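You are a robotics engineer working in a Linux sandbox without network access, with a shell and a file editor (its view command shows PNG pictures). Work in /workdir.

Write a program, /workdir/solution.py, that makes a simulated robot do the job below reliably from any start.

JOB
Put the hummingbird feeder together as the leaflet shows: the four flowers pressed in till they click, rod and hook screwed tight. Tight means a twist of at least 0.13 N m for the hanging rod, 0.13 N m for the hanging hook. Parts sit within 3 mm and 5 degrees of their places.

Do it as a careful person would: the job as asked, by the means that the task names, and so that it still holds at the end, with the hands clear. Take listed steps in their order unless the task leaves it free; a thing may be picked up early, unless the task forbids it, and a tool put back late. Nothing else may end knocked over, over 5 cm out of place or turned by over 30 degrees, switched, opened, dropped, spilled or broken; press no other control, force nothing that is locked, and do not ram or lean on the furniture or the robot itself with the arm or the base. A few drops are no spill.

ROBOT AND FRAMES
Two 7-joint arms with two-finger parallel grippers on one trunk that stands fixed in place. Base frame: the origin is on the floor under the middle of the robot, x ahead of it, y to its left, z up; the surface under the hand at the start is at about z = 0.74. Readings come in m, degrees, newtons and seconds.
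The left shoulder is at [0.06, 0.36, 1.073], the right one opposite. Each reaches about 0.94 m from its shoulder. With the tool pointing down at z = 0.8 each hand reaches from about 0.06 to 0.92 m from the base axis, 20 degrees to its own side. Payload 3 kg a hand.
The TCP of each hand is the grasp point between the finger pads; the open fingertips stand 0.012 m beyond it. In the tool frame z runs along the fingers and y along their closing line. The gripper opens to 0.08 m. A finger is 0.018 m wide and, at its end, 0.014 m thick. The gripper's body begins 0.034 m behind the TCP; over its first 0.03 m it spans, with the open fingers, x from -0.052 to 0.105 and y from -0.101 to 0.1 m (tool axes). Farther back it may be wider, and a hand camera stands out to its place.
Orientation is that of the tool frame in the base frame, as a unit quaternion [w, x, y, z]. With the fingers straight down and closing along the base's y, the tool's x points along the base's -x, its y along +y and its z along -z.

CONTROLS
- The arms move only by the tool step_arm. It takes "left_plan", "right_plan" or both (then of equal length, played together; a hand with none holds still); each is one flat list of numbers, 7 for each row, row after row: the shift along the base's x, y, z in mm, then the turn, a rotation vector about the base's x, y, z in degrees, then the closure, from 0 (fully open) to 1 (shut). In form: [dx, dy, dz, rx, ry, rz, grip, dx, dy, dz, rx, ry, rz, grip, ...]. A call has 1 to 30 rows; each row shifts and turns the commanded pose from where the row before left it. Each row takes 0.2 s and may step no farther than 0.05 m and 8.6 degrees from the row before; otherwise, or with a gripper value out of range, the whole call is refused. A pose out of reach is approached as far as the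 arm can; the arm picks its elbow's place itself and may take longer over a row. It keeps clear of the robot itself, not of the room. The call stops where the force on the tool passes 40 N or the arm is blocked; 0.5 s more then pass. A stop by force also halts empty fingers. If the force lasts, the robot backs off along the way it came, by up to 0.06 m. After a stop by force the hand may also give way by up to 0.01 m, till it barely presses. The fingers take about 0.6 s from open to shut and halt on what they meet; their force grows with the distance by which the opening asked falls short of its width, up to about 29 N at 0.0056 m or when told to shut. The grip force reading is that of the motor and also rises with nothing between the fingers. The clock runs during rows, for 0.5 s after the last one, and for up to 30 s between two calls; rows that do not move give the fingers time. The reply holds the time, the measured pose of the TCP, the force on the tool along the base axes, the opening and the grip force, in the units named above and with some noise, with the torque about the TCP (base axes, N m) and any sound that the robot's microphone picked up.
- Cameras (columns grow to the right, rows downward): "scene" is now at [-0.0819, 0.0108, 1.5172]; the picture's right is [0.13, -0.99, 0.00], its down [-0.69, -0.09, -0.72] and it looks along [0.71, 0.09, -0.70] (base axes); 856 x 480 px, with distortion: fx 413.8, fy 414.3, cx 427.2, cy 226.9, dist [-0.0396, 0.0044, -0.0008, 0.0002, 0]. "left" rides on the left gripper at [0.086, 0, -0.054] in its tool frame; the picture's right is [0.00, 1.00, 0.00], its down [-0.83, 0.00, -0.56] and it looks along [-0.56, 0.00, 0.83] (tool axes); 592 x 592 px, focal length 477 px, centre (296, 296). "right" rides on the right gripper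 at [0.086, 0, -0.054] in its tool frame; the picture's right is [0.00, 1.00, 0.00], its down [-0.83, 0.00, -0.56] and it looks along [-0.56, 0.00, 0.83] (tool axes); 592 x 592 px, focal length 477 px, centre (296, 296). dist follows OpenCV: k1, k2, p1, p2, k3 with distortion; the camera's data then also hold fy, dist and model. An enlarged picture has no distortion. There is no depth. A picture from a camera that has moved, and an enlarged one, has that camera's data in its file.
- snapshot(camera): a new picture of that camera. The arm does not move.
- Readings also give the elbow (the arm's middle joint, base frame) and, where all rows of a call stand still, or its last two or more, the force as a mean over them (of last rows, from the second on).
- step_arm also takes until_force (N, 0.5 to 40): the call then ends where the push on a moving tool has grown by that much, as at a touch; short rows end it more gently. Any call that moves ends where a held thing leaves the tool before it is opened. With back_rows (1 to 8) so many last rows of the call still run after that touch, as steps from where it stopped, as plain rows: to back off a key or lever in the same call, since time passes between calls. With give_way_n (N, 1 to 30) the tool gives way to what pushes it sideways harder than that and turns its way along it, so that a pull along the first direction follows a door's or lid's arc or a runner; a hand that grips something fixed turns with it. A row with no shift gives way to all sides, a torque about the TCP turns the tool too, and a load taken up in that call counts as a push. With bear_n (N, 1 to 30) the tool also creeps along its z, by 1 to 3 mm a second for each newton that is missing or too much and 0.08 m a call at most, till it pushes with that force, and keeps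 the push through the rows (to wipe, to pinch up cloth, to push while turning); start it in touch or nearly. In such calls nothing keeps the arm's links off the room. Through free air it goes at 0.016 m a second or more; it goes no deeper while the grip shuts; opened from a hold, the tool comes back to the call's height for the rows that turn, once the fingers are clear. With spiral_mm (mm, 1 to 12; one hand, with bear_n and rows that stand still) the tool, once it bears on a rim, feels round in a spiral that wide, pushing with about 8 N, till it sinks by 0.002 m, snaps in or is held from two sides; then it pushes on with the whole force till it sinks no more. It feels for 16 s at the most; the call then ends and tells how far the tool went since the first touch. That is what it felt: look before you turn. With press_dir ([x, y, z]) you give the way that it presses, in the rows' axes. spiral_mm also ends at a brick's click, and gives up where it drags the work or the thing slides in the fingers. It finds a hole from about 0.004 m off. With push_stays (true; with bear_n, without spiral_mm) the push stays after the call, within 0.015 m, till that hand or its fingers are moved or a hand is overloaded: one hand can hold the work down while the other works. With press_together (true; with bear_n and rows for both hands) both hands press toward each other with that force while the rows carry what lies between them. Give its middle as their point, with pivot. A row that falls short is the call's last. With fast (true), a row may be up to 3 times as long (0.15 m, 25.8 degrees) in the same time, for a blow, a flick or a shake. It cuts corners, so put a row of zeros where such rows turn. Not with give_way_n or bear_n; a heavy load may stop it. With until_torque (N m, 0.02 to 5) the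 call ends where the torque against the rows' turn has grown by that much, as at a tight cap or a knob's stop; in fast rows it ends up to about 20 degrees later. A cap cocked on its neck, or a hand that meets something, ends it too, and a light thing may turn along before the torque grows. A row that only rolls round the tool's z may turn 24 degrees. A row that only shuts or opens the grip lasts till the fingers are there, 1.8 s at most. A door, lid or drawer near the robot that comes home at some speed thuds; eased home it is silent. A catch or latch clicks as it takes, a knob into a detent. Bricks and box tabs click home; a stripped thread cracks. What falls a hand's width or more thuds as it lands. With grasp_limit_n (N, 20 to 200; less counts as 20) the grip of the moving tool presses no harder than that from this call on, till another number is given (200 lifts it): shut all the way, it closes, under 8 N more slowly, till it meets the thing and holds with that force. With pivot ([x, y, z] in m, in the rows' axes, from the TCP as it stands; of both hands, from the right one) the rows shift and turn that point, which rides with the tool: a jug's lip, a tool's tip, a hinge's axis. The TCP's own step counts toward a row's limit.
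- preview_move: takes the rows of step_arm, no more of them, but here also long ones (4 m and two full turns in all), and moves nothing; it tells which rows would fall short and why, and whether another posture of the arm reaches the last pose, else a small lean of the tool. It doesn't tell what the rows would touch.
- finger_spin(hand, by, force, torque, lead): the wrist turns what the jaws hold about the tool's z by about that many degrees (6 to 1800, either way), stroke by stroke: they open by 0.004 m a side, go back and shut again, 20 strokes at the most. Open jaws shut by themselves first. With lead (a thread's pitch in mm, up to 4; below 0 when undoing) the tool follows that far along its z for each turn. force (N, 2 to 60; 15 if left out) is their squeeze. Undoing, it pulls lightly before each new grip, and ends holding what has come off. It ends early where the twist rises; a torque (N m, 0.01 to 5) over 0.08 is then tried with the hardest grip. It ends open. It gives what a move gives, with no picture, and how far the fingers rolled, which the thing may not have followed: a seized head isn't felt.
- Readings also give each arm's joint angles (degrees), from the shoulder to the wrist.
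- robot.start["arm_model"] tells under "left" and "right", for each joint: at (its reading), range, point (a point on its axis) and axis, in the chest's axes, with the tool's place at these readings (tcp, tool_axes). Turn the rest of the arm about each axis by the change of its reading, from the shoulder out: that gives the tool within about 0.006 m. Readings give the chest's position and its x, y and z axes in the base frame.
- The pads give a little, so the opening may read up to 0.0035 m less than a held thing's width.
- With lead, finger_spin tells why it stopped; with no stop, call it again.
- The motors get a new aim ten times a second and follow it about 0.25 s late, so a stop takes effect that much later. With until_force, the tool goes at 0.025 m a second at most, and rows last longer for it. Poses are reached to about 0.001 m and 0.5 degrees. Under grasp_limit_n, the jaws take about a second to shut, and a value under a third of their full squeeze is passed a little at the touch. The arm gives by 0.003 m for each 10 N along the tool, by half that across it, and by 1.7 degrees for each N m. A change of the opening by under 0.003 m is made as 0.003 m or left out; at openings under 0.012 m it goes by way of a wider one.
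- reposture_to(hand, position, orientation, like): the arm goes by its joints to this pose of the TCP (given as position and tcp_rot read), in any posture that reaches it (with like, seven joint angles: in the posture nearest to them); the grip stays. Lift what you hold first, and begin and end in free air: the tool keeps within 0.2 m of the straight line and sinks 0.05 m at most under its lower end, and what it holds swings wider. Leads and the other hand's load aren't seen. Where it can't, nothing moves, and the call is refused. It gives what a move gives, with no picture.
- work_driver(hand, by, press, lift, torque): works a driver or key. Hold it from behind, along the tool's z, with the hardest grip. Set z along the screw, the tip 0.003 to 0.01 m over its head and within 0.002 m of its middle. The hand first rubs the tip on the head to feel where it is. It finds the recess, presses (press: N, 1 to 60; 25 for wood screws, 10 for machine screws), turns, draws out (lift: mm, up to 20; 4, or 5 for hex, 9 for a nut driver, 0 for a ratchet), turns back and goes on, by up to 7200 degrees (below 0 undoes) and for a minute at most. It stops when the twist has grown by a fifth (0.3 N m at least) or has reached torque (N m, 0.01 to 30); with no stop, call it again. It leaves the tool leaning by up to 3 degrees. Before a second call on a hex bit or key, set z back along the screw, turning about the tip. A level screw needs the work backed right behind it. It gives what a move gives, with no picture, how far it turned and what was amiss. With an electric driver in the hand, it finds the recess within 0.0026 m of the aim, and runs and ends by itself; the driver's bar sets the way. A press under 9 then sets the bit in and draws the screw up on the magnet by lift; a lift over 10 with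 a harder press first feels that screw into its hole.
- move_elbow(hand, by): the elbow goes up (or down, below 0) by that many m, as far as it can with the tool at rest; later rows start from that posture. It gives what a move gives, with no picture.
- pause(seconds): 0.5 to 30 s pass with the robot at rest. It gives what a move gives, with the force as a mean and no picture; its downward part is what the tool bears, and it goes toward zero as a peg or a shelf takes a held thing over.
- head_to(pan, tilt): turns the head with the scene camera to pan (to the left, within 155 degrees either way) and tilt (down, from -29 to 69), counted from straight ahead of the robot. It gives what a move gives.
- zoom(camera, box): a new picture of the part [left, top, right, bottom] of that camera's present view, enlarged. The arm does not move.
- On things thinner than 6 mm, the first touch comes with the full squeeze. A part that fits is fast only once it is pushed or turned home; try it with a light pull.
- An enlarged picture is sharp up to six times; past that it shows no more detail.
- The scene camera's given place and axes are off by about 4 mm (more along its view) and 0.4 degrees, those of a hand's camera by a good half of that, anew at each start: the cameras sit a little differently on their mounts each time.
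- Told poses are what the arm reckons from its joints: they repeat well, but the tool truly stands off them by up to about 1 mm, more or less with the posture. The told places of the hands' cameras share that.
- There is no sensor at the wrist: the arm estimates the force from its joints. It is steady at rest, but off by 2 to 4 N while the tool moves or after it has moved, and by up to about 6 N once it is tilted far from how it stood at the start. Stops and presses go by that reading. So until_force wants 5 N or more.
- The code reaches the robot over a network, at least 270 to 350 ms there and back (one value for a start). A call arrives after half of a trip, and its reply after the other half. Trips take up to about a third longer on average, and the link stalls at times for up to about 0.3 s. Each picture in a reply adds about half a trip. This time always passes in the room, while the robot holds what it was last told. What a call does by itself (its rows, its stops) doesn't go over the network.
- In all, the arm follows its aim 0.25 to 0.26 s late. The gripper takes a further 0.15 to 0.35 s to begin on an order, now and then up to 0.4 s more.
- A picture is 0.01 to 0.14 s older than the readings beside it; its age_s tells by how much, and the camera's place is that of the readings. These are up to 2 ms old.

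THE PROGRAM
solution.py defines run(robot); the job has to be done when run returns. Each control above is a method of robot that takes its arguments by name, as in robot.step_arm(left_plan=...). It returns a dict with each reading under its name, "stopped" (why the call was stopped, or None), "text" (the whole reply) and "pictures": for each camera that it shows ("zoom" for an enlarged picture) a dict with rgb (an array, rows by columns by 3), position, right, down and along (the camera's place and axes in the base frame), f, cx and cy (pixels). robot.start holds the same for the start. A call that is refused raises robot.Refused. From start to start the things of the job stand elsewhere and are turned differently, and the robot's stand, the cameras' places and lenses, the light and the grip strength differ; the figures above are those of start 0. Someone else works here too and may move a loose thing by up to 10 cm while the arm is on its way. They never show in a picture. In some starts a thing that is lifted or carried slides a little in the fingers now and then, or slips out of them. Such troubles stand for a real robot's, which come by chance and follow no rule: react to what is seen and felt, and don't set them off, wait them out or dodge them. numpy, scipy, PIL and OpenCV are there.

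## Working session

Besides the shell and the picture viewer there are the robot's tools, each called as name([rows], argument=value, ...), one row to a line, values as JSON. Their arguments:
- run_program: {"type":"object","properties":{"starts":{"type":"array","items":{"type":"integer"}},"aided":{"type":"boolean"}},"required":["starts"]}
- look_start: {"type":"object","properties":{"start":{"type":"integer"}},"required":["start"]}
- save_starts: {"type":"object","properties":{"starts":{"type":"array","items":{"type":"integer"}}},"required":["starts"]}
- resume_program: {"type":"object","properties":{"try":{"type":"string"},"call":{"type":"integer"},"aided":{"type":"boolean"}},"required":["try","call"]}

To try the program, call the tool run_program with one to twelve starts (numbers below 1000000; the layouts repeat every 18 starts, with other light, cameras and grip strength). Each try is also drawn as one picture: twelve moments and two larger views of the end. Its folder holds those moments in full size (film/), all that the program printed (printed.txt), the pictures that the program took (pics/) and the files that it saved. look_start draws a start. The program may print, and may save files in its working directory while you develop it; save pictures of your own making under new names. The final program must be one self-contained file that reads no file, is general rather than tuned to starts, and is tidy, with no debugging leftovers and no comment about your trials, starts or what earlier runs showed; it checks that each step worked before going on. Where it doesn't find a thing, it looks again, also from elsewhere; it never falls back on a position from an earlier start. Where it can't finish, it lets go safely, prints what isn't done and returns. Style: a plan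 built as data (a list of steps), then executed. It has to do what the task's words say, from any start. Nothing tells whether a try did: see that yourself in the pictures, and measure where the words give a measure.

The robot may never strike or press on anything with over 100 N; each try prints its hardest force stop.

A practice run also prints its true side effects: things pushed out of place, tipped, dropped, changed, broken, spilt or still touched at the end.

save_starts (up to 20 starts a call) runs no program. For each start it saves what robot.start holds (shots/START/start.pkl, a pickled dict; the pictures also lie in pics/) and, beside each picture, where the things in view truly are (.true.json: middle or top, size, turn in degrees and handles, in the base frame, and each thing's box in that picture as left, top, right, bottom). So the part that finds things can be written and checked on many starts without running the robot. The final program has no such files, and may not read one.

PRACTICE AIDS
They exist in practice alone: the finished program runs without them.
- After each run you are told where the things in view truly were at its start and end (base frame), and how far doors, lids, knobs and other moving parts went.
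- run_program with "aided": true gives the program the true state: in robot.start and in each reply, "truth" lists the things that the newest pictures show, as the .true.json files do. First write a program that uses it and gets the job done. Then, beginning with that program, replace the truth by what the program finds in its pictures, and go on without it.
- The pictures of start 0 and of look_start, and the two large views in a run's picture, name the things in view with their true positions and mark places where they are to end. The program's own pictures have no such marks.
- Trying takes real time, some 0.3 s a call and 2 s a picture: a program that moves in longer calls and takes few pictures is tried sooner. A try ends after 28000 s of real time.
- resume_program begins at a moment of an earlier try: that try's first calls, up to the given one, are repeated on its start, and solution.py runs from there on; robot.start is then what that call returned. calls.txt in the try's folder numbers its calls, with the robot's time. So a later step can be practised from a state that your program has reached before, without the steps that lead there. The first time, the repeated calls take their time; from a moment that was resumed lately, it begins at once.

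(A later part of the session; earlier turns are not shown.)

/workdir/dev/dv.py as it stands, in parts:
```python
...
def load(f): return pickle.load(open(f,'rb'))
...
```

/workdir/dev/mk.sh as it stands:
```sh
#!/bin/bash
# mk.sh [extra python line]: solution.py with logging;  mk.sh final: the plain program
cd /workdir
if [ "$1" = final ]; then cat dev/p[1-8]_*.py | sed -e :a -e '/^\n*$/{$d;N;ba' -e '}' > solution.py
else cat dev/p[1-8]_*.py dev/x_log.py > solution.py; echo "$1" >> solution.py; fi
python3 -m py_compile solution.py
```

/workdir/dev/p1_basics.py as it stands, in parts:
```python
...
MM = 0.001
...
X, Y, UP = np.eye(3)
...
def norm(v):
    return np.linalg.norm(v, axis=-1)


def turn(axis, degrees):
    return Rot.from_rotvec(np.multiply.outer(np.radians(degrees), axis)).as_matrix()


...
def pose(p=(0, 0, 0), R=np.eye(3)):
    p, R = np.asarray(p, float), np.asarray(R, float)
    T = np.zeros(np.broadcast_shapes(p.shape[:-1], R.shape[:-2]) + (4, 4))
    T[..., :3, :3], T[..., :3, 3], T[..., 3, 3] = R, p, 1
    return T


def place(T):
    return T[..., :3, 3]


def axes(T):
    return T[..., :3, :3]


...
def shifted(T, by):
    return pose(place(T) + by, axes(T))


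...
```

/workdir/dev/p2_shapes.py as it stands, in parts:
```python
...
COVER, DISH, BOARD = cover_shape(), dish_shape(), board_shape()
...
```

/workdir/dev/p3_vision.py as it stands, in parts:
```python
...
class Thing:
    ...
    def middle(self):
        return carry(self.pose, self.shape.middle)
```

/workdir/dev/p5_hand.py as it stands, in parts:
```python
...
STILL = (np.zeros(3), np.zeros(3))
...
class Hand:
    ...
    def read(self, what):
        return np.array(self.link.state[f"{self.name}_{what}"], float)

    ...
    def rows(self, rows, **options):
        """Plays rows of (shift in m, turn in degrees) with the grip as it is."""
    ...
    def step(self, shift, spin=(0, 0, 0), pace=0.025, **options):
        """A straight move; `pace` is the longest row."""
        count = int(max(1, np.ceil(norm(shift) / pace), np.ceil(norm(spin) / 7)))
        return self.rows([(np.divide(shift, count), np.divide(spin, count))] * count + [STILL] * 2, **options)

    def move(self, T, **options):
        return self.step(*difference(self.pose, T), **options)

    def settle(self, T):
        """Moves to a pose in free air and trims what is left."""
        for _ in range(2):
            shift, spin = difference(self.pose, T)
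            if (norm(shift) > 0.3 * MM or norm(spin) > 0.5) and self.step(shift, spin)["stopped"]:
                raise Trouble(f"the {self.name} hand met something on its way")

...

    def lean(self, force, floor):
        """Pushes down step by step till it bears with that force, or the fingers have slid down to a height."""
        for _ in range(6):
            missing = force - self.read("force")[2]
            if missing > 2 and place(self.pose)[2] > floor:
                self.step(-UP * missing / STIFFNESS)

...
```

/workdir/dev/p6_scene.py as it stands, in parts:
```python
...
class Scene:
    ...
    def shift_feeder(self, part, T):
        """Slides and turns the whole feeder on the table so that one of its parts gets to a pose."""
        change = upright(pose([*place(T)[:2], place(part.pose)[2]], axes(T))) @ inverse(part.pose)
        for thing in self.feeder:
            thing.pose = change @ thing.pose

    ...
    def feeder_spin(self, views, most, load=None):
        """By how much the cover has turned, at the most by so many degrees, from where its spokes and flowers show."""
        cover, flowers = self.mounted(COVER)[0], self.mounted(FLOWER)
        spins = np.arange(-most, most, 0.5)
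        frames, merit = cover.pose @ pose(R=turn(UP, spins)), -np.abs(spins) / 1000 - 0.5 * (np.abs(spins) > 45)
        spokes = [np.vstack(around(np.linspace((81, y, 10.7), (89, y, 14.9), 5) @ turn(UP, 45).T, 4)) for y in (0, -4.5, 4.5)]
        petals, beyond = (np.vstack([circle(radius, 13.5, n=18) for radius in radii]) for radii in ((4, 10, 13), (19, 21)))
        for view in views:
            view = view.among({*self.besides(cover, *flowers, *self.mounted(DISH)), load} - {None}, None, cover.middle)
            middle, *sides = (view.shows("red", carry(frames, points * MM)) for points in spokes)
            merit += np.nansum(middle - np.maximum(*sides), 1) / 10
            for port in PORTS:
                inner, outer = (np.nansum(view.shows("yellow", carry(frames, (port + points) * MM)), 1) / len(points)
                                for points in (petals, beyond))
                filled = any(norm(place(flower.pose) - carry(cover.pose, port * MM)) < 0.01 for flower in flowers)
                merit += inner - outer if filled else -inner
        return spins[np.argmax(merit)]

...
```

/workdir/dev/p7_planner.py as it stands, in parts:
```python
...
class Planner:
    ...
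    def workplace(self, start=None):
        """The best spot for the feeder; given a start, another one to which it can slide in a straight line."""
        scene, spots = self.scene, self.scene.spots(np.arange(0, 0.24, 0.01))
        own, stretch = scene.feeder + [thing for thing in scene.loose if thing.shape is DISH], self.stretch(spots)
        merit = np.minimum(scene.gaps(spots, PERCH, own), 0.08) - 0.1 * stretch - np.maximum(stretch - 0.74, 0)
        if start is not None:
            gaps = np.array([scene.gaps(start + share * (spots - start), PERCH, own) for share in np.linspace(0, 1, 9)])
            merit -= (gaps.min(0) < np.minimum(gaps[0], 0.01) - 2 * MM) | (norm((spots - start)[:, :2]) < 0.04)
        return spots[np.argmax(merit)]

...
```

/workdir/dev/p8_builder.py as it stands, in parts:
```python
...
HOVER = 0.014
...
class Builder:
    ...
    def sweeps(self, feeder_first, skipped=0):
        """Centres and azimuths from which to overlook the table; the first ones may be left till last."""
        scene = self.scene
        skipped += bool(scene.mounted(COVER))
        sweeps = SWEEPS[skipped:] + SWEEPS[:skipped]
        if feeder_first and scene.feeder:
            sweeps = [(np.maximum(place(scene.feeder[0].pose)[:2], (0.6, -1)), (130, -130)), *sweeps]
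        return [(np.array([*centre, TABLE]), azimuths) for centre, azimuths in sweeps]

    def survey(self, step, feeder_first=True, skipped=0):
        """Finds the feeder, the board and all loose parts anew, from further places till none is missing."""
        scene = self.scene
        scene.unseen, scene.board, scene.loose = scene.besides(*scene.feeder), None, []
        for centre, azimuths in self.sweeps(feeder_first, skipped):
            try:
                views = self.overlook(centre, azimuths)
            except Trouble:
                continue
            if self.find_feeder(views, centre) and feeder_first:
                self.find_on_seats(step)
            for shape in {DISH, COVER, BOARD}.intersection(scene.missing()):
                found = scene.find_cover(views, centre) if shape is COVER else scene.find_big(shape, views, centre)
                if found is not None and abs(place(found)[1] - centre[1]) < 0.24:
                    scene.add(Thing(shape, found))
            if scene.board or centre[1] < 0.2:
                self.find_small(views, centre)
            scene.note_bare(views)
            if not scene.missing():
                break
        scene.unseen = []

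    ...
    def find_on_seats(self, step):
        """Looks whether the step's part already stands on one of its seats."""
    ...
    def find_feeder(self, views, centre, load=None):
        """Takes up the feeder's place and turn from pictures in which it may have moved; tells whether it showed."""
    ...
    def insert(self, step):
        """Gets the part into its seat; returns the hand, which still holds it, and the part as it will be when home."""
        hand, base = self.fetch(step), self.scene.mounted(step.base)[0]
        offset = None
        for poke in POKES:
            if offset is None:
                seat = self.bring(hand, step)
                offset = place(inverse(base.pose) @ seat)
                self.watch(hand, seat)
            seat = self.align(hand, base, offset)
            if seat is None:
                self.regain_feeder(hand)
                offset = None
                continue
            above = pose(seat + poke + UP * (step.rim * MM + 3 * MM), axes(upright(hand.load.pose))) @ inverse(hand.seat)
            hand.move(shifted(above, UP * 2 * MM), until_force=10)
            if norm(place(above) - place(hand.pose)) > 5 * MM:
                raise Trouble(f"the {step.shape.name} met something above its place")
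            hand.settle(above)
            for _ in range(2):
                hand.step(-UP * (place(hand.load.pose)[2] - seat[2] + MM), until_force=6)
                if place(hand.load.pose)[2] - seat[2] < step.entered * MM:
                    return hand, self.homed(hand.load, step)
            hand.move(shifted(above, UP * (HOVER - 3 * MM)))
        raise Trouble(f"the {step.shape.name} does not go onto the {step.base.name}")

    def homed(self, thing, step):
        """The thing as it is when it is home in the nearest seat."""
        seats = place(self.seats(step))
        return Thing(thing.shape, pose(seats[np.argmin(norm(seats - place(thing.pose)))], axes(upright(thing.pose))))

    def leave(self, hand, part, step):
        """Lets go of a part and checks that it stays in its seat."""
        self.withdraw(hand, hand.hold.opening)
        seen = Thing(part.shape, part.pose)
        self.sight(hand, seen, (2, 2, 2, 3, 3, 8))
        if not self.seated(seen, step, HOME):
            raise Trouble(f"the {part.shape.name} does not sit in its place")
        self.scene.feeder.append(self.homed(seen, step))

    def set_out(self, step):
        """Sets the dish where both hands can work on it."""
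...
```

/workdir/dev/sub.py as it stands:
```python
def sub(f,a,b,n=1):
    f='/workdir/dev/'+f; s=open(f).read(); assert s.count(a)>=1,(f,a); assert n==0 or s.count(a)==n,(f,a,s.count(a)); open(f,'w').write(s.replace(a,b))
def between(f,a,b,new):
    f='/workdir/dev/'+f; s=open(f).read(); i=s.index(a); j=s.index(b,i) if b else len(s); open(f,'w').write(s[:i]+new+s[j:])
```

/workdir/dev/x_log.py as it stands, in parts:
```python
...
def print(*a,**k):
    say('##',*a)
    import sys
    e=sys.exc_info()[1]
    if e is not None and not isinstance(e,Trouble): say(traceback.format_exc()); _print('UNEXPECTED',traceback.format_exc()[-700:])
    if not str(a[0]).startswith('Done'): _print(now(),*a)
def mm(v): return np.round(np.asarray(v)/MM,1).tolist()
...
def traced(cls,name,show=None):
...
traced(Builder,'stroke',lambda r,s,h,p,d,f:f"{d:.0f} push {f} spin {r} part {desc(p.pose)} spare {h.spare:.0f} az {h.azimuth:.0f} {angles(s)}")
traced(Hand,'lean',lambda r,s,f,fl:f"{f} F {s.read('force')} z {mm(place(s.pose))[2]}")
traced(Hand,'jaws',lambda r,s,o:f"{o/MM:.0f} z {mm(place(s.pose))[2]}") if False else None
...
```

```bash
cd /workdir; cat > /tmp/st.py <<'EOF'
import glob,re,sys,collections
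S=collections.defaultdict(list)
for f in sorted(glob.glob(f'/workdir/runs/{sys.argv[1]}_start*/log.txt')):
    cur=[];shape=None
    for l in open(f):
        if '=====' in l: cur=[]
        m=re.search(r'compare (\w+)',l)
        if m: shape=m[1]
        m=re.search(r"until_force': 6.* at \[.*, ([\d.]+)\]",l)
        if m and shape: cur.append(float(m[1]))
        if ' insert ' in l or 'does not go' in l:
            S[shape].append((f[14:25],cur)); cur=[]; shape=None
for k,v in S.items():
    print(k,len(v),[ (a[:3]+'/'+a[9:],[round(z-c[-1],1) for z in c[:-1]][:8]) for a,c in v if len(c)>1])
EOF
python3 /tmp/st.py '04[245]'; grep -A200 "does not go" runs/045_start59/log.txt | cut -c1-170 | grep "compare moat\|~\|insert\|take moat" | head -12; sed -n '/===== 8/,$p' runs/045_start59/log.txt | grep "travel" | head -3
```

```text
cover 35 []
flower 140 [('044/40', [8.6, 8.6])]
rod 34 [('042/36', [5.5]), ('042/43', [5.1]), ('042/48', [5.7, 5.7]), ('045/60', [5.0])]
moat 35 [('042/37', [24.0, 24.0]), ('042/48', [1.0, 0.5, 0.9, 0.9, 0.8, 0.7, 11.8, 11.8]), ('042/49', [0.0]), ('044/44', [9.9, 0.0, 10.6, -0.1, 10.3, 10.2, 11.1, 11.1]), ('044/45', [24.3, 24.2]), ('044/69', [24.0, 23.2]), ('044/71', [24.3, 24.3]), ('045/59', [-9.3, -9.3, -9.4, -9.4, 1.5, 1.3, 1.3, 1.5]), ('045/59', [24.6, 24.5, 24.3, 24.2, 24.1, 23.7, 23.6])]
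hook 34 [('042/36', [2.9]), ('045/60', [4.0, 4.0])]
None 1 []
[ 533  847.7]     ~ step_arm right {'until_force': 6} stopped in row 10 (right hand): force F [0.3, 1.4, 0.4] at [558.0, -0.6, 767.9]
[ 557  883.7]  take moat -> 49.4
[ 565  895.6]  compare moat 0.90 0.85 part [562.4, 186.5, 934.8] t0.3 h-14 by [-0.1, 0.1, 0.2] base [562.6, 186.9, 791.5] t0.1 h164 by [0.0, 0.7, -0.6]
[ 569  903.0]    ~ step_arm left {'until_force': 6} stopped in row 2 (left hand): force F [-1.2, -1.0, 0.3] at [561.9, 186.7, 930.9]
[ 570  904.3]    ~ step_arm left {'until_force': 6} stopped in row 1 (left hand): force F [-0.9, -1.0, -1.2] at [562.2, 186.4, 930.8]
[ 573  905.8]  compare moat 0.91 0.81 part [562.2, 187.4, 934.5] t0.5 h-14 by [0.0, 0.1, 0.1] base [562.4, 186.9, 791.5] t0.1 h164 by [-0.3, -0.0, -0.6]
[ 577  913.6]    ~ step_arm left {'until_force': 6} stopped in row 2 (left hand): force F [0.2, -0.4, 0.2] at [562.0, 186.8, 930.6]
[ 578  914.9]    ~ step_arm left {'until_force': 6} stopped in row 1 (left hand): force F [0.2, -0.9, -1.3] at [562.2, 186.6, 930.5]
[ 581  916.3]  compare moat 0.89 0.85 part [562.1, 186.9, 934.6] t0.3 h-14 by [-0.0, -0.0, 0.0] base [562.8, 186.7, 791.3] t0.1 h163 by [0.5, -0.3, -0.8]
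[ 585  923.7]    ~ step_arm left {'until_force': 6} stopped in row 2 (left hand): force F [0.4, -1.2, -0.2] at [563.3, 187.3, 930.4]
[ 586  925.0]    ~ step_arm left {'until_force': 6} stopped in row 1 (left hand): force F [-0.1, -0.7, -1.2] at [563.4, 187.1, 930.0]
[ 589  926.5]  compare moat 0.91 0.83 part [563.6, 186.5, 934.8] t0.2 h-13 by [-0.0, 0.0, 0.1] base [562.7, 186.8, 791.5] t0.1 h163 by [-0.1, 0.1, -0.6]
[ 407  675.6]  travel right -> [822.4, -18.0, 805.9] t30 az-3 q[27, 64, -4, 65, -25, 26, -131]
[ 417  693.2]  travel right -> [561.4, 189.1, 957.8] t29 az-44 q[54, 46, 0, 68, -30, 73, -71]
[ 418  697.2]  travel left -> [718.3, 343.1, 1035.5] t26 az45 q[-8, 36, 7, 72, 13, 93, -139]
```

```bash
cd /workdir; ls runs/045_start59/v04*compare_moat.jpg | head -3; python3 -c "
import cv2,numpy as np,glob
f=sorted(glob.glob('runs/045_start59/v04*compare_moat.jpg'))
cv2.imwrite('/tmp/a.png',cv2.imread(f[1]))"
```

```text
runs/045_start59/v0420_compare_moat.jpg
runs/045_start59/v0428_compare_moat.jpg
runs/045_start59/v0436_compare_moat.jpg
```

View /tmp/a.png

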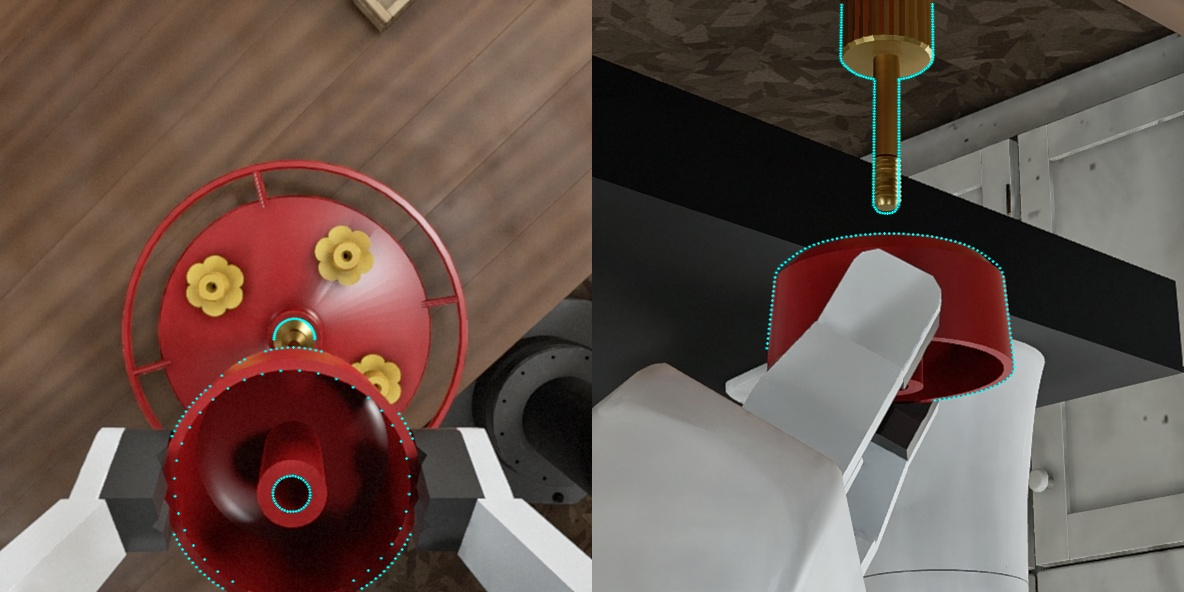

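```bash
cd /workdir; cat > /tmp/ed4.py <<'EOF'
exec(open('/workdir/dev/sub.py').read())
sub('p5_hand.py','''    def lean(self, force, floor):''','''    def stir(self):
        """Lifts a little and circles inward, which draws a pin that stands in the load's bore to its middle."""
        spiral = turn(UP, np.arange(28) * 45) @ X * np.linspace(2.2 * MM, 0, 28)[:, None]
        self.rows([(UP * 2.5 * MM, 0 * X), *((shift, 0 * X) for shift in np.diff([0 * X, *spiral], axis=0)), STILL])

    def lean(self, force, floor):''')
between('p8_builder.py','''            for _ in range(2):
                hand.step(-UP * (place(hand.load.pose)[2] - seat[2] + MM)''','''            hand.move(shifted(above, UP * (HOVER''','''            if self.lower(hand, seat, step):
                return hand, self.homed(hand.load, step)
''')
sub('p8_builder.py','''    def homed(self, thing, step):''','''    def lower(self, hand, seat, step):
        """Lowers the load into its seat, and stirs it free where it catches part of the way down; tells whether it got in."""
        for push in range(4):
            hand.step(-UP * (place(hand.load.pose)[2] - seat[2] + MM), until_force=6)
            height = (place(hand.load.pose)[2] - seat[2]) / MM
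            if height < step.entered:
                return True
            if height < step.rim - 5:
                hand.stir()
            elif push:
                break
        return False

    def homed(self, thing, step):''')
sub('x_log.py','''traced(Hand,'lean',''','''traced(Hand,'stir',lambda r,s:mm(place(s.pose)))
traced(Hand,'lean',''')
EOF
python3 /tmp/ed4.py && dev/mk.sh "LIMIT=2500; RESUME=('/workdir/runs/045_start59',8); STOP=8"; sed -n 402,405p runs/045_start59/calls.txt
```

```text
402 664.1 s snapshot
403 666.2 s step_arm
404 668.1 s step_arm
405 670.0 s step_arm
```

resume_program(try="045_start59", call=403)

```text
start 59: the program ran to its end; ended at 711 s after 25 calls; force stops 0; side effects: none; picture: runs/046_start59/film.png
truly, at the start (base frame, m): nectar dish middle [0.776, 0.177, 0.772], turned 31.0 degrees; feeder cover middle [0.616, 0.441, 0.752], turned 23.0 degrees; ant moat middle [0.848, -0.019, 0.752], turned -139.0 degrees; feeder flower middle [0.714, -0.214, 0.751], turned 79.0 degrees; feeder flower middle [0.787, -0.248, 0.751], turned 44.0 degrees; feeder flower middle [0.724, -0.158, 0.759], turned -109.0 degrees; feeder flower middle [0.64, -0.043, 0.751], turned 50.0 degrees; hanging rod middle [0.767, -0.085, 0.812], turned -90.0 degrees; hanging hook middle [0.767, -0.127, 0.756], turned -147.0 degrees; feeder parts board middle [0.735, -0.085, 0.753], turned -90.0 degrees
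truly, at the end (base frame, m): nectar dish middle [0.562, 0.187, 0.772], turned -12.0 degrees; feeder cover middle [0.562, 0.187, 0.78], turned -166.0 degrees; ant moat middle [0.562, 0.188, 0.899], turned -180.0 degrees; feeder flower middle [0.55, 0.238, 0.781], turned -45.0 degrees; feeder flower middle [0.575, 0.137, 0.781], turned -121.0 degrees; feeder flower middle [0.512, 0.174, 0.781], turned -132.0 degrees; feeder flower middle [0.613, 0.2, 0.781], turned 43.0 degrees; hanging rod middle [0.562, 0.187, 0.857], turned -41.0 degrees; hanging hook middle [0.767, -0.127, 0.756], turned -147.0 degrees; feeder parts board middle [0.735, -0.085, 0.753], turned -90.0 degrees; small yellow t-shirt middle [0.912, 0.591, 0.774], its own corners (two of the hem, then the upper outer ends) [[0.912, 0.522, 0.742], [0.912, 0.579, 0.741], [1.006, 0.62, 0.741], [0.83, 0.532, 0.745]], the middle of its top edge [0.917, 0.682, 0.741], 21% lying open
```

```bash
cd /workdir; cut -c1-170 runs/046_start59/log.txt | grep -v "travel\|lookout" | tail -14; sed -n 157,160p runs/044_start40/calls.txt; dev/mk.sh "LIMIT=2500; RESUME=('/workdir/runs/044_start40',5); STOP=6"
```

```text
[ 404  667.5] ===== 8 slip the ant moat onto the rod
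[ 404  667.5]  pickup  -> right mount hold0 cost 2.2 [848.4, -19.3, 740.1] t0.2 h57
[ 409  677.2]  sight right moat v1s5 0.97 moved(tool) [-0.4, -0.2, -1.0] 0.1deg [847.6, -19.0, 740.7] t0.2 h58
[ 413  685.2]  take moat -> 47.8
[ 415  687.9]  sight right moat v1s1 0.89 moved(tool) [0.3, -0.0, -0.7] 1.3deg [848.6, -19.1, 790.8] t1.1 h57
[ 421  698.9]  compare moat 0.89 0.84 part [562.3, 186.9, 934.8] t0.6 h15 by [-0.2, -0.1, 0.3] base [562.7, 186.9, 792.3] t0.2 h165 by [0.6, -0.6, 0.2]
[ 425  707.3]    ~ step_arm right {'until_force': 6} stopped in row 4 (right hand): force F [-1.1, -0.8, 2.8] at [560.7, 188.2, 907.9]
[ 425  707.3] insert  -> load [561.6, 187.5, 887.1] t0.2 h15 seat [562.7, 186.8, 886.1] t0.0 h15
[ 425  707.3] leave right moat
[ 428  710.4]  sight right moat v1s5 0.89 moved(tool) [-0.5, 0.3, -1.8] 1.9deg [562.0, 187.3, 887.4] t1.9 h15
157 257.1 s step_arm
158 258.6 s step_arm
159 260.2 s step_arm
160 262.2 s step_arm
```

resume_program(try="044_start40", call=159)

```text
start 40: the program ran to its end; ended at 1006 s after 444 calls; force stops 0; side effects: none; picture: runs/047_start40/film.png
truly, at the start (base frame, m): nectar dish middle [0.76, 0.075, 0.772], turned 5.0 degrees; feeder cover middle [0.664, 0.35, 0.752], turned -50.0 degrees; ant moat middle [0.858, -0.061, 0.752], turned -67.0 degrees; feeder flower middle [0.642, -0.017, 0.751], turned 129.0 degrees; feeder flower middle [0.727, -0.061, 0.759], turned -154.0 degrees; feeder flower middle [0.637, -0.108, 0.751], turned 112.0 degrees; feeder flower middle [0.672, -0.186, 0.759], turned -118.0 degrees; hanging rod middle [0.767, -0.135, 0.812], turned -90.0 degrees; hanging hook middle [0.776, -0.23, 0.759], turned -78.0 degrees; feeder parts board middle [0.735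, -0.135, 0.753], turned -90.0 degrees
truly, at the end (base frame, m): nectar dish middle [0.692, 0.081, 0.772], turned -133.0 degrees; feeder cover middle [0.692, 0.081, 0.78], turned -120.0 degrees; ant moat middle [0.858, -0.061, 0.752], turned -67.0 degrees; feeder flower middle [0.718, 0.126, 0.781], turned 90.0 degrees; feeder flower middle [0.647, 0.107, 0.781], turned 178.0 degrees; feeder flower middle [0.737, 0.055, 0.781], turned 75.0 degrees; feeder flower middle [0.666, 0.036, 0.781], turned 134.0 degrees; hanging rod middle [0.767, -0.135, 0.812], turned -90.0 degrees; hanging hook middle [0.775, -0.229, 0.758], turned -78.0 degrees; feeder parts board middle [0.735, -0.135, 0.753], turned -90.0 degrees; hummingbird feeder leaflet middle [1.077, 0.025, 0.873], turned -102.0 degrees
[ 160  261.5] press in flower 4: no flower is in sight and within reach
[ 184  285.1] press in flower 4: no flower is in sight and within reach
[ 291  470.2] make sure that every flower has clicked: the flower does not sit in its place
[ 309  487.5] make sure that every flower has clicked: no flower is in sight and within reach
[ 376  615.8] make sure that every flower has clicked: the flower is not where it should be
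[ 436  722.3] make sure that every flower has clicked: the flower does not sit in its place
[ 490  817.2] make sure that every flower has clicked: the flower does not sit in its place
[ 535  890.8] make sure that every flower has clicked: the flower does not sit in its place
[ 603 1005.6] make sure that every flower has clicked: the flower does not sit in its place
```

```bash
cd /workdir; cut -c1-180 runs/047_start40/log.txt | grep -v "travel\|lookout\|overlook\|add board\|add rod\|add moat\|add hook\|meeting\|park" | sed -n 6,90p
```

```text
[ 166  271.8]  find_feeder  -> (True, '[577.3, 24.9, 769.9] t0.0 h104')
[ 172  271.8]  add flower -> [648.1, -21.1, 742.3] t41.2 h169
[ 178  285.1]  find_feeder  -> (True, '[577.1, 23.9, 769.9] t0.0 h104')
[ 184  285.1]  pickup  -> None
[ 184  285.1] ## press in flower 4: no flower is in sight and within reach
[ 184  285.1] recover 
[ 184  285.1] make_room 
[ 191  306.5]  take cover -> 29.4
[ 194  314.9] survey 
[ 199  321.4]  find_feeder  -> (True, '[534.3, 115.2, 769.9] t0.0 h104')
[ 203  321.4]  add flower -> [648.1, -21.4, 742.3] t41.0 h168
[ 207  329.5]  find_feeder  -> (True, '[535.1, 114.6, 769.9] t0.0 h104')
[ 217  341.9]  find_feeder  -> (False, '[535.1, 114.6, 769.9] t0.0 h104')
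[ 221  341.9]  pickup  -> left mount hold0 cost 1.9 [648.1, -21.4, 742.3] t41.0 h168
[ 224  351.5]  sight left flower v1s5 0.96 moved(tool) [0.6, 1.1, -1.0] 1.7deg [648.0, -20.5, 743.5] t41.9 h169
[ 228  358.8]  take flower -> 14.3
[ 230  361.4]  sight left flower v1s1 0.89 moved(tool) [-0.9, -0.0, 1.7] 2.0deg [647.7, -21.6, 790.9] t41.0 h169
[ 235  367.9]  compare flower 0.78 0.79 part [587.8, 205.0, 794.9] t3.3 h119 by [-0.2, 1.3, 2.5] base [561.4, 160.2, 768.0] t0.1 h-31 by [-0.2, 0.8, -0.0]
[ 239  372.4]  compare flower 0.75 0.74 part [588.9, 204.6, 793.1] t3.0 h120 by [0.5, -1.0, -1.8] base [561.5, 160.3, 768.2] t0.1 h-31 by [0.1, 0.1, 0.2]
[ 243  376.8]  compare flower 0.74 0.76 part [588.2, 205.0, 792.8] t1.3 h119 by [-0.3, -0.1, 0.3] base [561.6, 160.3, 768.0] t0.1 h-31 by [0.1, 0.0, 0.0]
[ 247  384.4]    ~ step_arm left {'until_force': 6} heard: snap | stopped in row 3 (left hand): force F [1.0, -1.3, 1.6] at [588.3, 202.2, 801.0]
[ 247  384.4] insert  -> load [587.7, 205.3, 770.4] t0.2 h120 seat [588.0, 205.0, 769.9] t0.0 h120
[ 248  386.2]   ~ step_arm left {'until_force': 18} stopped in row 5 (left hand): force F [0.7, -2.3, 2.0] at [588.6, 202.0, 800.7]
[ 250  389.3] ===== 6 make sure that every flower has clicked
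[ 250  389.3] pickup  -> right mount hold0 cost 1.3 [606.3, 133.8, 769.9] t0.0 h-15
[ 254  399.3] sight right flower v1s5 0.95 moved(tool) [0.8, -0.0, 0.5] 0.3deg [605.5, 134.2, 769.6] t0.3 h-16
[ 257  405.2] take flower -> 14.5
[ 258  407.3]   ~ step_arm right {'until_force': 18} stopped in row 6 (right hand): force F [0.7, -0.9, -1.6] at [606.2, 134.5, 797.4]
[ 259  409.8]   ~ step_arm right {'until_force': 26} stopped in row 8 (right hand): force F [0.1, -1.3, -0.8] at [606.8, 134.7, 797.2]
[ 260  413.0] leave right flower
[ 263  417.0]  sight right flower v1s5 0.95 moved(tool) [-1.3, 1.7, 0.5] 0.4deg [608.2, 134.6, 769.2] t0.4 h-16
[ 263  417.0] pickup  -> right mount hold0 cost 1.1 [516.8, 186.8, 769.9] t0.0 h-31
[ 267  425.7] sight right flower v1s5 1.00 moved(tool) [1.4, -2.3, 0.5] 0.2deg [519.6, 186.6, 769.6] t0.2 h-33
[ 271  433.2] take flower -> 14.7
[ 272  435.3]   ~ step_arm right {'until_force': 18} stopped in row 6 (right hand): force F [0.3, -1.0, -1.4] at [519.6, 187.8, 797.3]
[ 273  437.8]   ~ step_arm right {'until_force': 26} stopped in row 8 (right hand): force F [1.7, -1.2, -1.1] at [519.8, 187.7, 797.2]
[ 274  440.9]   ~ step_arm right {'until_force': 35} stopped in row 11 (right hand): force F [1.3, -1.4, 0.6] at [521.2, 188.8, 795.2]
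[ 274  440.9] leave right flower
[ 277  444.2]  sight right flower v1s5 1.00 moved(tool) [-0.0, -3.9, 0.4] 0.2deg [520.3, 188.5, 769.5] t0.2 h-32
[ 277  444.2] pickup  -> right mount hold0 cost 1.1 [535.1, 115.5, 769.9] t0.0 h104
[ 281  451.3] sight right flower v1s5 1.00 moved(tool) [-3.5, -2.1, -0.3] 0.1deg [538.7, 117.4, 769.6] t0.1 h104
[ 285  458.6] take flower -> 14.5
[ 286  460.6]   ~ step_arm right {'until_force': 18} stopped in row 6 (right hand): force F [0.4, 1.1, -0.5] at [539.1, 117.7, 797.8]
[ 287  463.0]   ~ step_arm right {'until_force': 26} stopped in row 8 (right hand): force F [0.1, 0.8, -0.5] at [539.4, 118.1, 797.7]
[ 288  466.2] leave right flower
[ 291  470.2]  sight right flower v1s5 0.99 moved(tool) [-5.8, -2.9, -0.3] 0.1deg [540.6, 119.0, 769.2] t0.1 h104
[ 291  470.2] ## make sure that every flower has clicked: the flower does not sit in its place
[ 291  470.2] recover 
[ 291  470.2] survey 
[ 297  478.4]  find_feeder  -> (True, '[522.1, 189.7, 769.9] t0.0 h-32')
[ 299  478.4]  add flower -> [540.0, 118.5, 771.3] t0.5 h-16
[ 303  487.5]  find_feeder  -> (True, '[593.7, 209.0, 769.9] t0.0 h-122')
[ 309  487.5]  pickup  -> None
[ 309  487.5] ## make sure that every flower has clicked: no flower is in sight and within reach
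[ 309  487.5] recover 
[ 309  487.5] make_room 
[ 316  511.2]  take cover -> 29.3
[ 319  520.7] survey 
[ 324  529.1]  find_feeder  -> (True, '[686.4, 123.8, 769.9] t0.0 h-121')
[ 326  529.1]  add flower -> [614.6, 104.4, 770.8] t0.5 h-92
[ 336  540.7]  find_feeder  -> (True, '[686.1, 123.9, 769.9] t0.0 h-121')
[ 342  550.5]  find_feeder  -> (True, '[686.4, 123.4, 769.9] t0.0 h-122')
[ 344  550.5] pickup  -> right mount hold0 cost 1.2 [614.6, 104.4, 770.8] t0.5 h-92
[ 348  563.4] sight right flower v1s5 1.00 moved(tool) [-0.0, 0.1, 1.1] 0.5deg [614.5, 104.1, 769.7] t0.4 h-92
[ 352  570.5] take flower -> 14.5
[ 353  572.6]   ~ step_arm right {'until_force': 18} stopped in row 7 (right hand): force F [1.3, -1.0, 0.1] at [615.9, 105.4, 797.7]
[ 354  575.1]   ~ step_arm right {'until_force': 26} stopped in row 8 (right hand): force F [1.2, -0.9, 0.3] at [615.8, 105.7, 797.7]
[ 355  578.1]   ~ step_arm right {'until_force': 35} stopped in row 11 (right hand): force F [-0.1, -1.0, 2.7] at [617.3, 106.8, 797.9]
[ 355  578.1] leave right flower
[ 358  581.4]  sight right flower v1s5 1.00 moved(tool) [-1.2, -2.7, 0.2] 0.3deg [617.2, 106.7, 769.5] t0.3 h-92
[ 358  581.4] pickup  -> right mount hold0 cost 1.4 [705.3, 52.3, 769.9] t0.0 h31
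[ 362  588.1] sight right flower v1s5 0.95 moved(tool) [0.7, -4.0, 0.5] 0.2deg [708.0, 55.4, 769.5] t0.2 h44
[ 366  595.6] take flower -> 14.7
[ 367  597.8]   ~ step_arm right {'until_force': 18} stopped in row 7 (right hand): force F [0.3, -1.6, -0.4] at [708.5, 56.4, 797.4]
[ 368  600.5]   ~ step_arm right {'until_force': 26} stopped in row 9 (right hand): force F [-0.3, -1.7, 1.7] at [708.7, 56.5, 797.0]
[ 369  603.8] leave right flower
[ 372  608.1]  sight right flower v1s5 0.96 moved(tool) [1.9, -4.1, 1.1] 0.1deg [708.4, 55.7, 769.2] t0.1 h45
[ 372  608.1] pickup  -> right mount hold0 cost 1.2 [634.3, 33.4, 769.9] t0.0 h-105
[ 376  615.8] sight right flower v1s5 0.29 moved(tool) [-3.3, -1.2, -0.9] 3.6deg [635.8, 36.8, 770.3] t3.6 h-105
[ 376  615.8] ## make sure that every flower has clicked: the flower is not where it should be
[ 376  615.8] recover 
[ 376  615.8] survey 
[ 381  623.3]  find_feeder  -> (True, '[708.6, 55.0, 769.9] t0.0 h46')
[ 383  623.3]  add flower -> [636.5, 35.6, 770.9] t0.8 h-136
[ 393  636.7]  find_feeder  -> (False, '[708.6, 55.0, 769.9] t0.0 h46')
```

```bash
cd /workdir; cat > /tmp/ed5.py <<'EOF'
exec(open('/workdir/dev/sub.py').read())
sub('p6_scene.py','''-np.abs(spins) / 1000 - 0.5 * (np.abs(spins) > 45)''','''-np.abs(spins) / 1000 - (np.abs(spins) > 45)''')
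sub('p8_builder.py','''        self.scene.feeder.append(self.homed(seen, step))

    def set_out''','''        part = self.homed(seen, step)
        self.scene.feeder.append(part)
        self.scene.shift_feeder(part, pose(place(seen.pose), axes(part.pose)))

    def set_out''')
sub('p8_builder.py','''        scene = self.scene
        scene.unseen, scene.board, scene.loose =''','''        scene, feeder_found = self.scene, False
        scene.unseen, scene.board, scene.loose =''')
sub('p8_builder.py','''            if self.find_feeder(views, centre) and feeder_first:
                self.find_on_seats(step)
''','''            feeder_found = feeder_found or self.find_feeder(views, centre)
            if feeder_found and feeder_first:
                self.find_on_seats(step)
''')
between('p7_planner.py','''        own, stretch = scene.feeder +''','''        merit = np.minimum(scene.gaps''','''        own = scene.feeder + [thing for thing in scene.loose
                              if thing.shape is DISH or start is not None and norm((thing.middle - start)[:2]) < 0.075]
        stretch = self.stretch(spots)
''')
EOF
python3 /tmp/ed5.py && dev/mk.sh "LIMIT=2500; RESUME=('/workdir/runs/044_start40',5); STOP=6"; sed -n '/def survey/,/def close_ups/p;/def find_on_seats/,/def find_small/p' dev/p8_builder.py
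```

```text
    def survey(self, step, feeder_first=True, skipped=0):
        """Finds the feeder, the board and all loose parts anew, from further places till none is missing."""
        scene, feeder_found = self.scene, False
        scene.unseen, scene.board, scene.loose = scene.besides(*scene.feeder), None, []
        for centre, azimuths in self.sweeps(feeder_first, skipped):
            try:
                views = self.overlook(centre, azimuths)
            except Trouble:
                continue
            feeder_found = feeder_found or self.find_feeder(views, centre)
            if feeder_found and feeder_first:
                self.find_on_seats(step)
            for shape in {DISH, COVER, BOARD}.intersection(scene.missing()):
                found = scene.find_cover(views, centre) if shape is COVER else scene.find_big(shape, views, centre)
                if found is not None and abs(place(found)[1] - centre[1]) < 0.24:
                    scene.add(Thing(shape, found))
            if scene.board or centre[1] < 0.2:
                self.find_small(views, centre)
            scene.note_bare(views)
            if not scene.missing():
                break
        scene.unseen = []

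    def close_ups(self, point, radius, colour):
    def find_on_seats(self, step):
        """Looks whether the step's part already stands on one of its seats."""
        shape = step.shape
        for seat in self.seats(step):
            if shape in self.scene.missing() and all(norm(place(seat) - place(t.pose)) > 0.01 for t in self.scene.loose):
                views = self.close_ups(carry(seat, shape.middle), shape.radius + 0.02, shape.colour)
                starts = [seat @ pose(UP * lift * MM, turn(UP, spin)) for lift in (0, 5) for spin in range(0, shape.repeat or 1, 20)]
                found = best_fit(shape, starts, views, (3, 3, 4, 3, 3, 20))
                if found.score > 0.55 and in_view(shape, found):
                    self.scene.add(Thing(shape, found.pose))

    def find_small(self, views, centre):
```

resume_program(try="044_start40", call=159)

```text
start 40: the program ran to its end; ended at 682 s after 260 calls; force stops 0; side effects: none; picture: runs/048_start40/film.png
truly, at the start (base frame, m): nectar dish middle [0.76, 0.075, 0.772], turned 5.0 degrees; feeder cover middle [0.664, 0.35, 0.752], turned -50.0 degrees; ant moat middle [0.858, -0.061, 0.752], turned -67.0 degrees; feeder flower middle [0.642, -0.017, 0.751], turned 129.0 degrees; feeder flower middle [0.727, -0.061, 0.759], turned -154.0 degrees; feeder flower middle [0.637, -0.108, 0.751], turned 112.0 degrees; feeder flower middle [0.672, -0.186, 0.759], turned -118.0 degrees; hanging rod middle [0.767, -0.135, 0.812], turned -90.0 degrees; hanging hook middle [0.776, -0.23, 0.759], turned -78.0 degrees; feeder parts board middle [0.735, -0.135, 0.753], turned -90.0 degrees
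truly, at the end (base frame, m): nectar dish middle [0.583, 0.167, 0.772], turned -128.0 degrees; feeder cover middle [0.583, 0.167, 0.78], turned -120.0 degrees; ant moat middle [0.858, -0.061, 0.752], turned -67.0 degrees; feeder flower middle [0.609, 0.212, 0.781], turned 90.0 degrees; feeder flower middle [0.538, 0.193, 0.781], turned 178.0 degrees; feeder flower middle [0.628, 0.141, 0.781], turned 75.0 degrees; feeder flower middle [0.557, 0.122, 0.781], turned 133.0 degrees; hanging rod middle [0.767, -0.135, 0.812], turned -90.0 degrees; hanging hook middle [0.775, -0.229, 0.758], turned -78.0 degrees; feeder parts board middle [0.735, -0.135, 0.753], turned -90.0 degrees
[ 160  261.5] press in flower 4: no flower is in sight and within reach
[ 182  285.0] press in flower 4: no flower is in sight and within reach
[ 303  488.2] make sure that every flower has clicked: the flower does not sit in its place
[ 337  543.3] make sure that every flower has clicked: the flower does not sit in its place
```

```bash
cd /workdir; ls dev; wc -l dev/p*.py dev/x_log.py; cat dev/mk.sh; ls runs | tail -20
```

```text
M.pkl
M2.pkl
ML.pkl
bad.py
bak1
bak2
bak3
bak4
bak5
base.py
col.pkl
dimfit.py
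dims.py
dims2.py
dims3.py
dv.py
e1.py
e2.py
e3.py
e4.py
e5.py
e_common.py
feat.py
kin.py
mk.sh
mont.py
mounts.pkl
old
p1_basics.py
p2_shapes.py
p3_vision.py
p4_arm.py
p5_hand.py
p6_scene.py
p7_planner.py
p8_builder.py
rect.py
sub.py
t.py
t2.py
t3.py
t_hook.py
t_plan.py
t_survey.py
world0.pkl
world1.pkl
world10.pkl
world11.pkl
world12.pkl
world13.pkl
world14.pkl
world15.pkl
world16.pkl
world17.pkl
world2.pkl
world3.pkl
world4.pkl
world5.pkl
world6.pkl
world7.pkl
world8.pkl
world9.pkl
x1.py
x10.py
x11.py
x12.py
x13.py
x14.py
x15.py
x2.py
x3.py
x4.py
x5.py
x6.py
x7.py
x8.py
x9.py
x_common.py
x_log.py
   119 dev/p1_basics.py
   138 dev/p2_shapes.py
   387 dev/p3_vision.py
   130 dev/p4_arm.py
   198 dev/p5_hand.py
   136 dev/p6_scene.py
   244 dev/p7_planner.py
   604 dev/p8_builder.py
   140 dev/x_log.py
  2096 total
#!/bin/bash
# mk.sh [extra python line]: solution.py with logging;  mk.sh final: the plain program
cd /workdir
if [ "$1" = final ]; then cat dev/p[1-8]_*.py | sed -e :a -e '/^\n*$/{$d;N;ba' -e '}' > solution.py
else cat dev/p[1-8]_*.py dev/x_log.py > solution.py; echo "$1" >> solution.py; fi
python3 -m py_compile solution.py
044_start47
044_start56
044_start67
044_start69
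044_start71
045_start40
045_start42
045_start54
045_start55
045_start57
045_start58
045_start59
045_start60
045_start61
045_start62
045_start63
045_start64
046_start59
047_start40
048_start40
```

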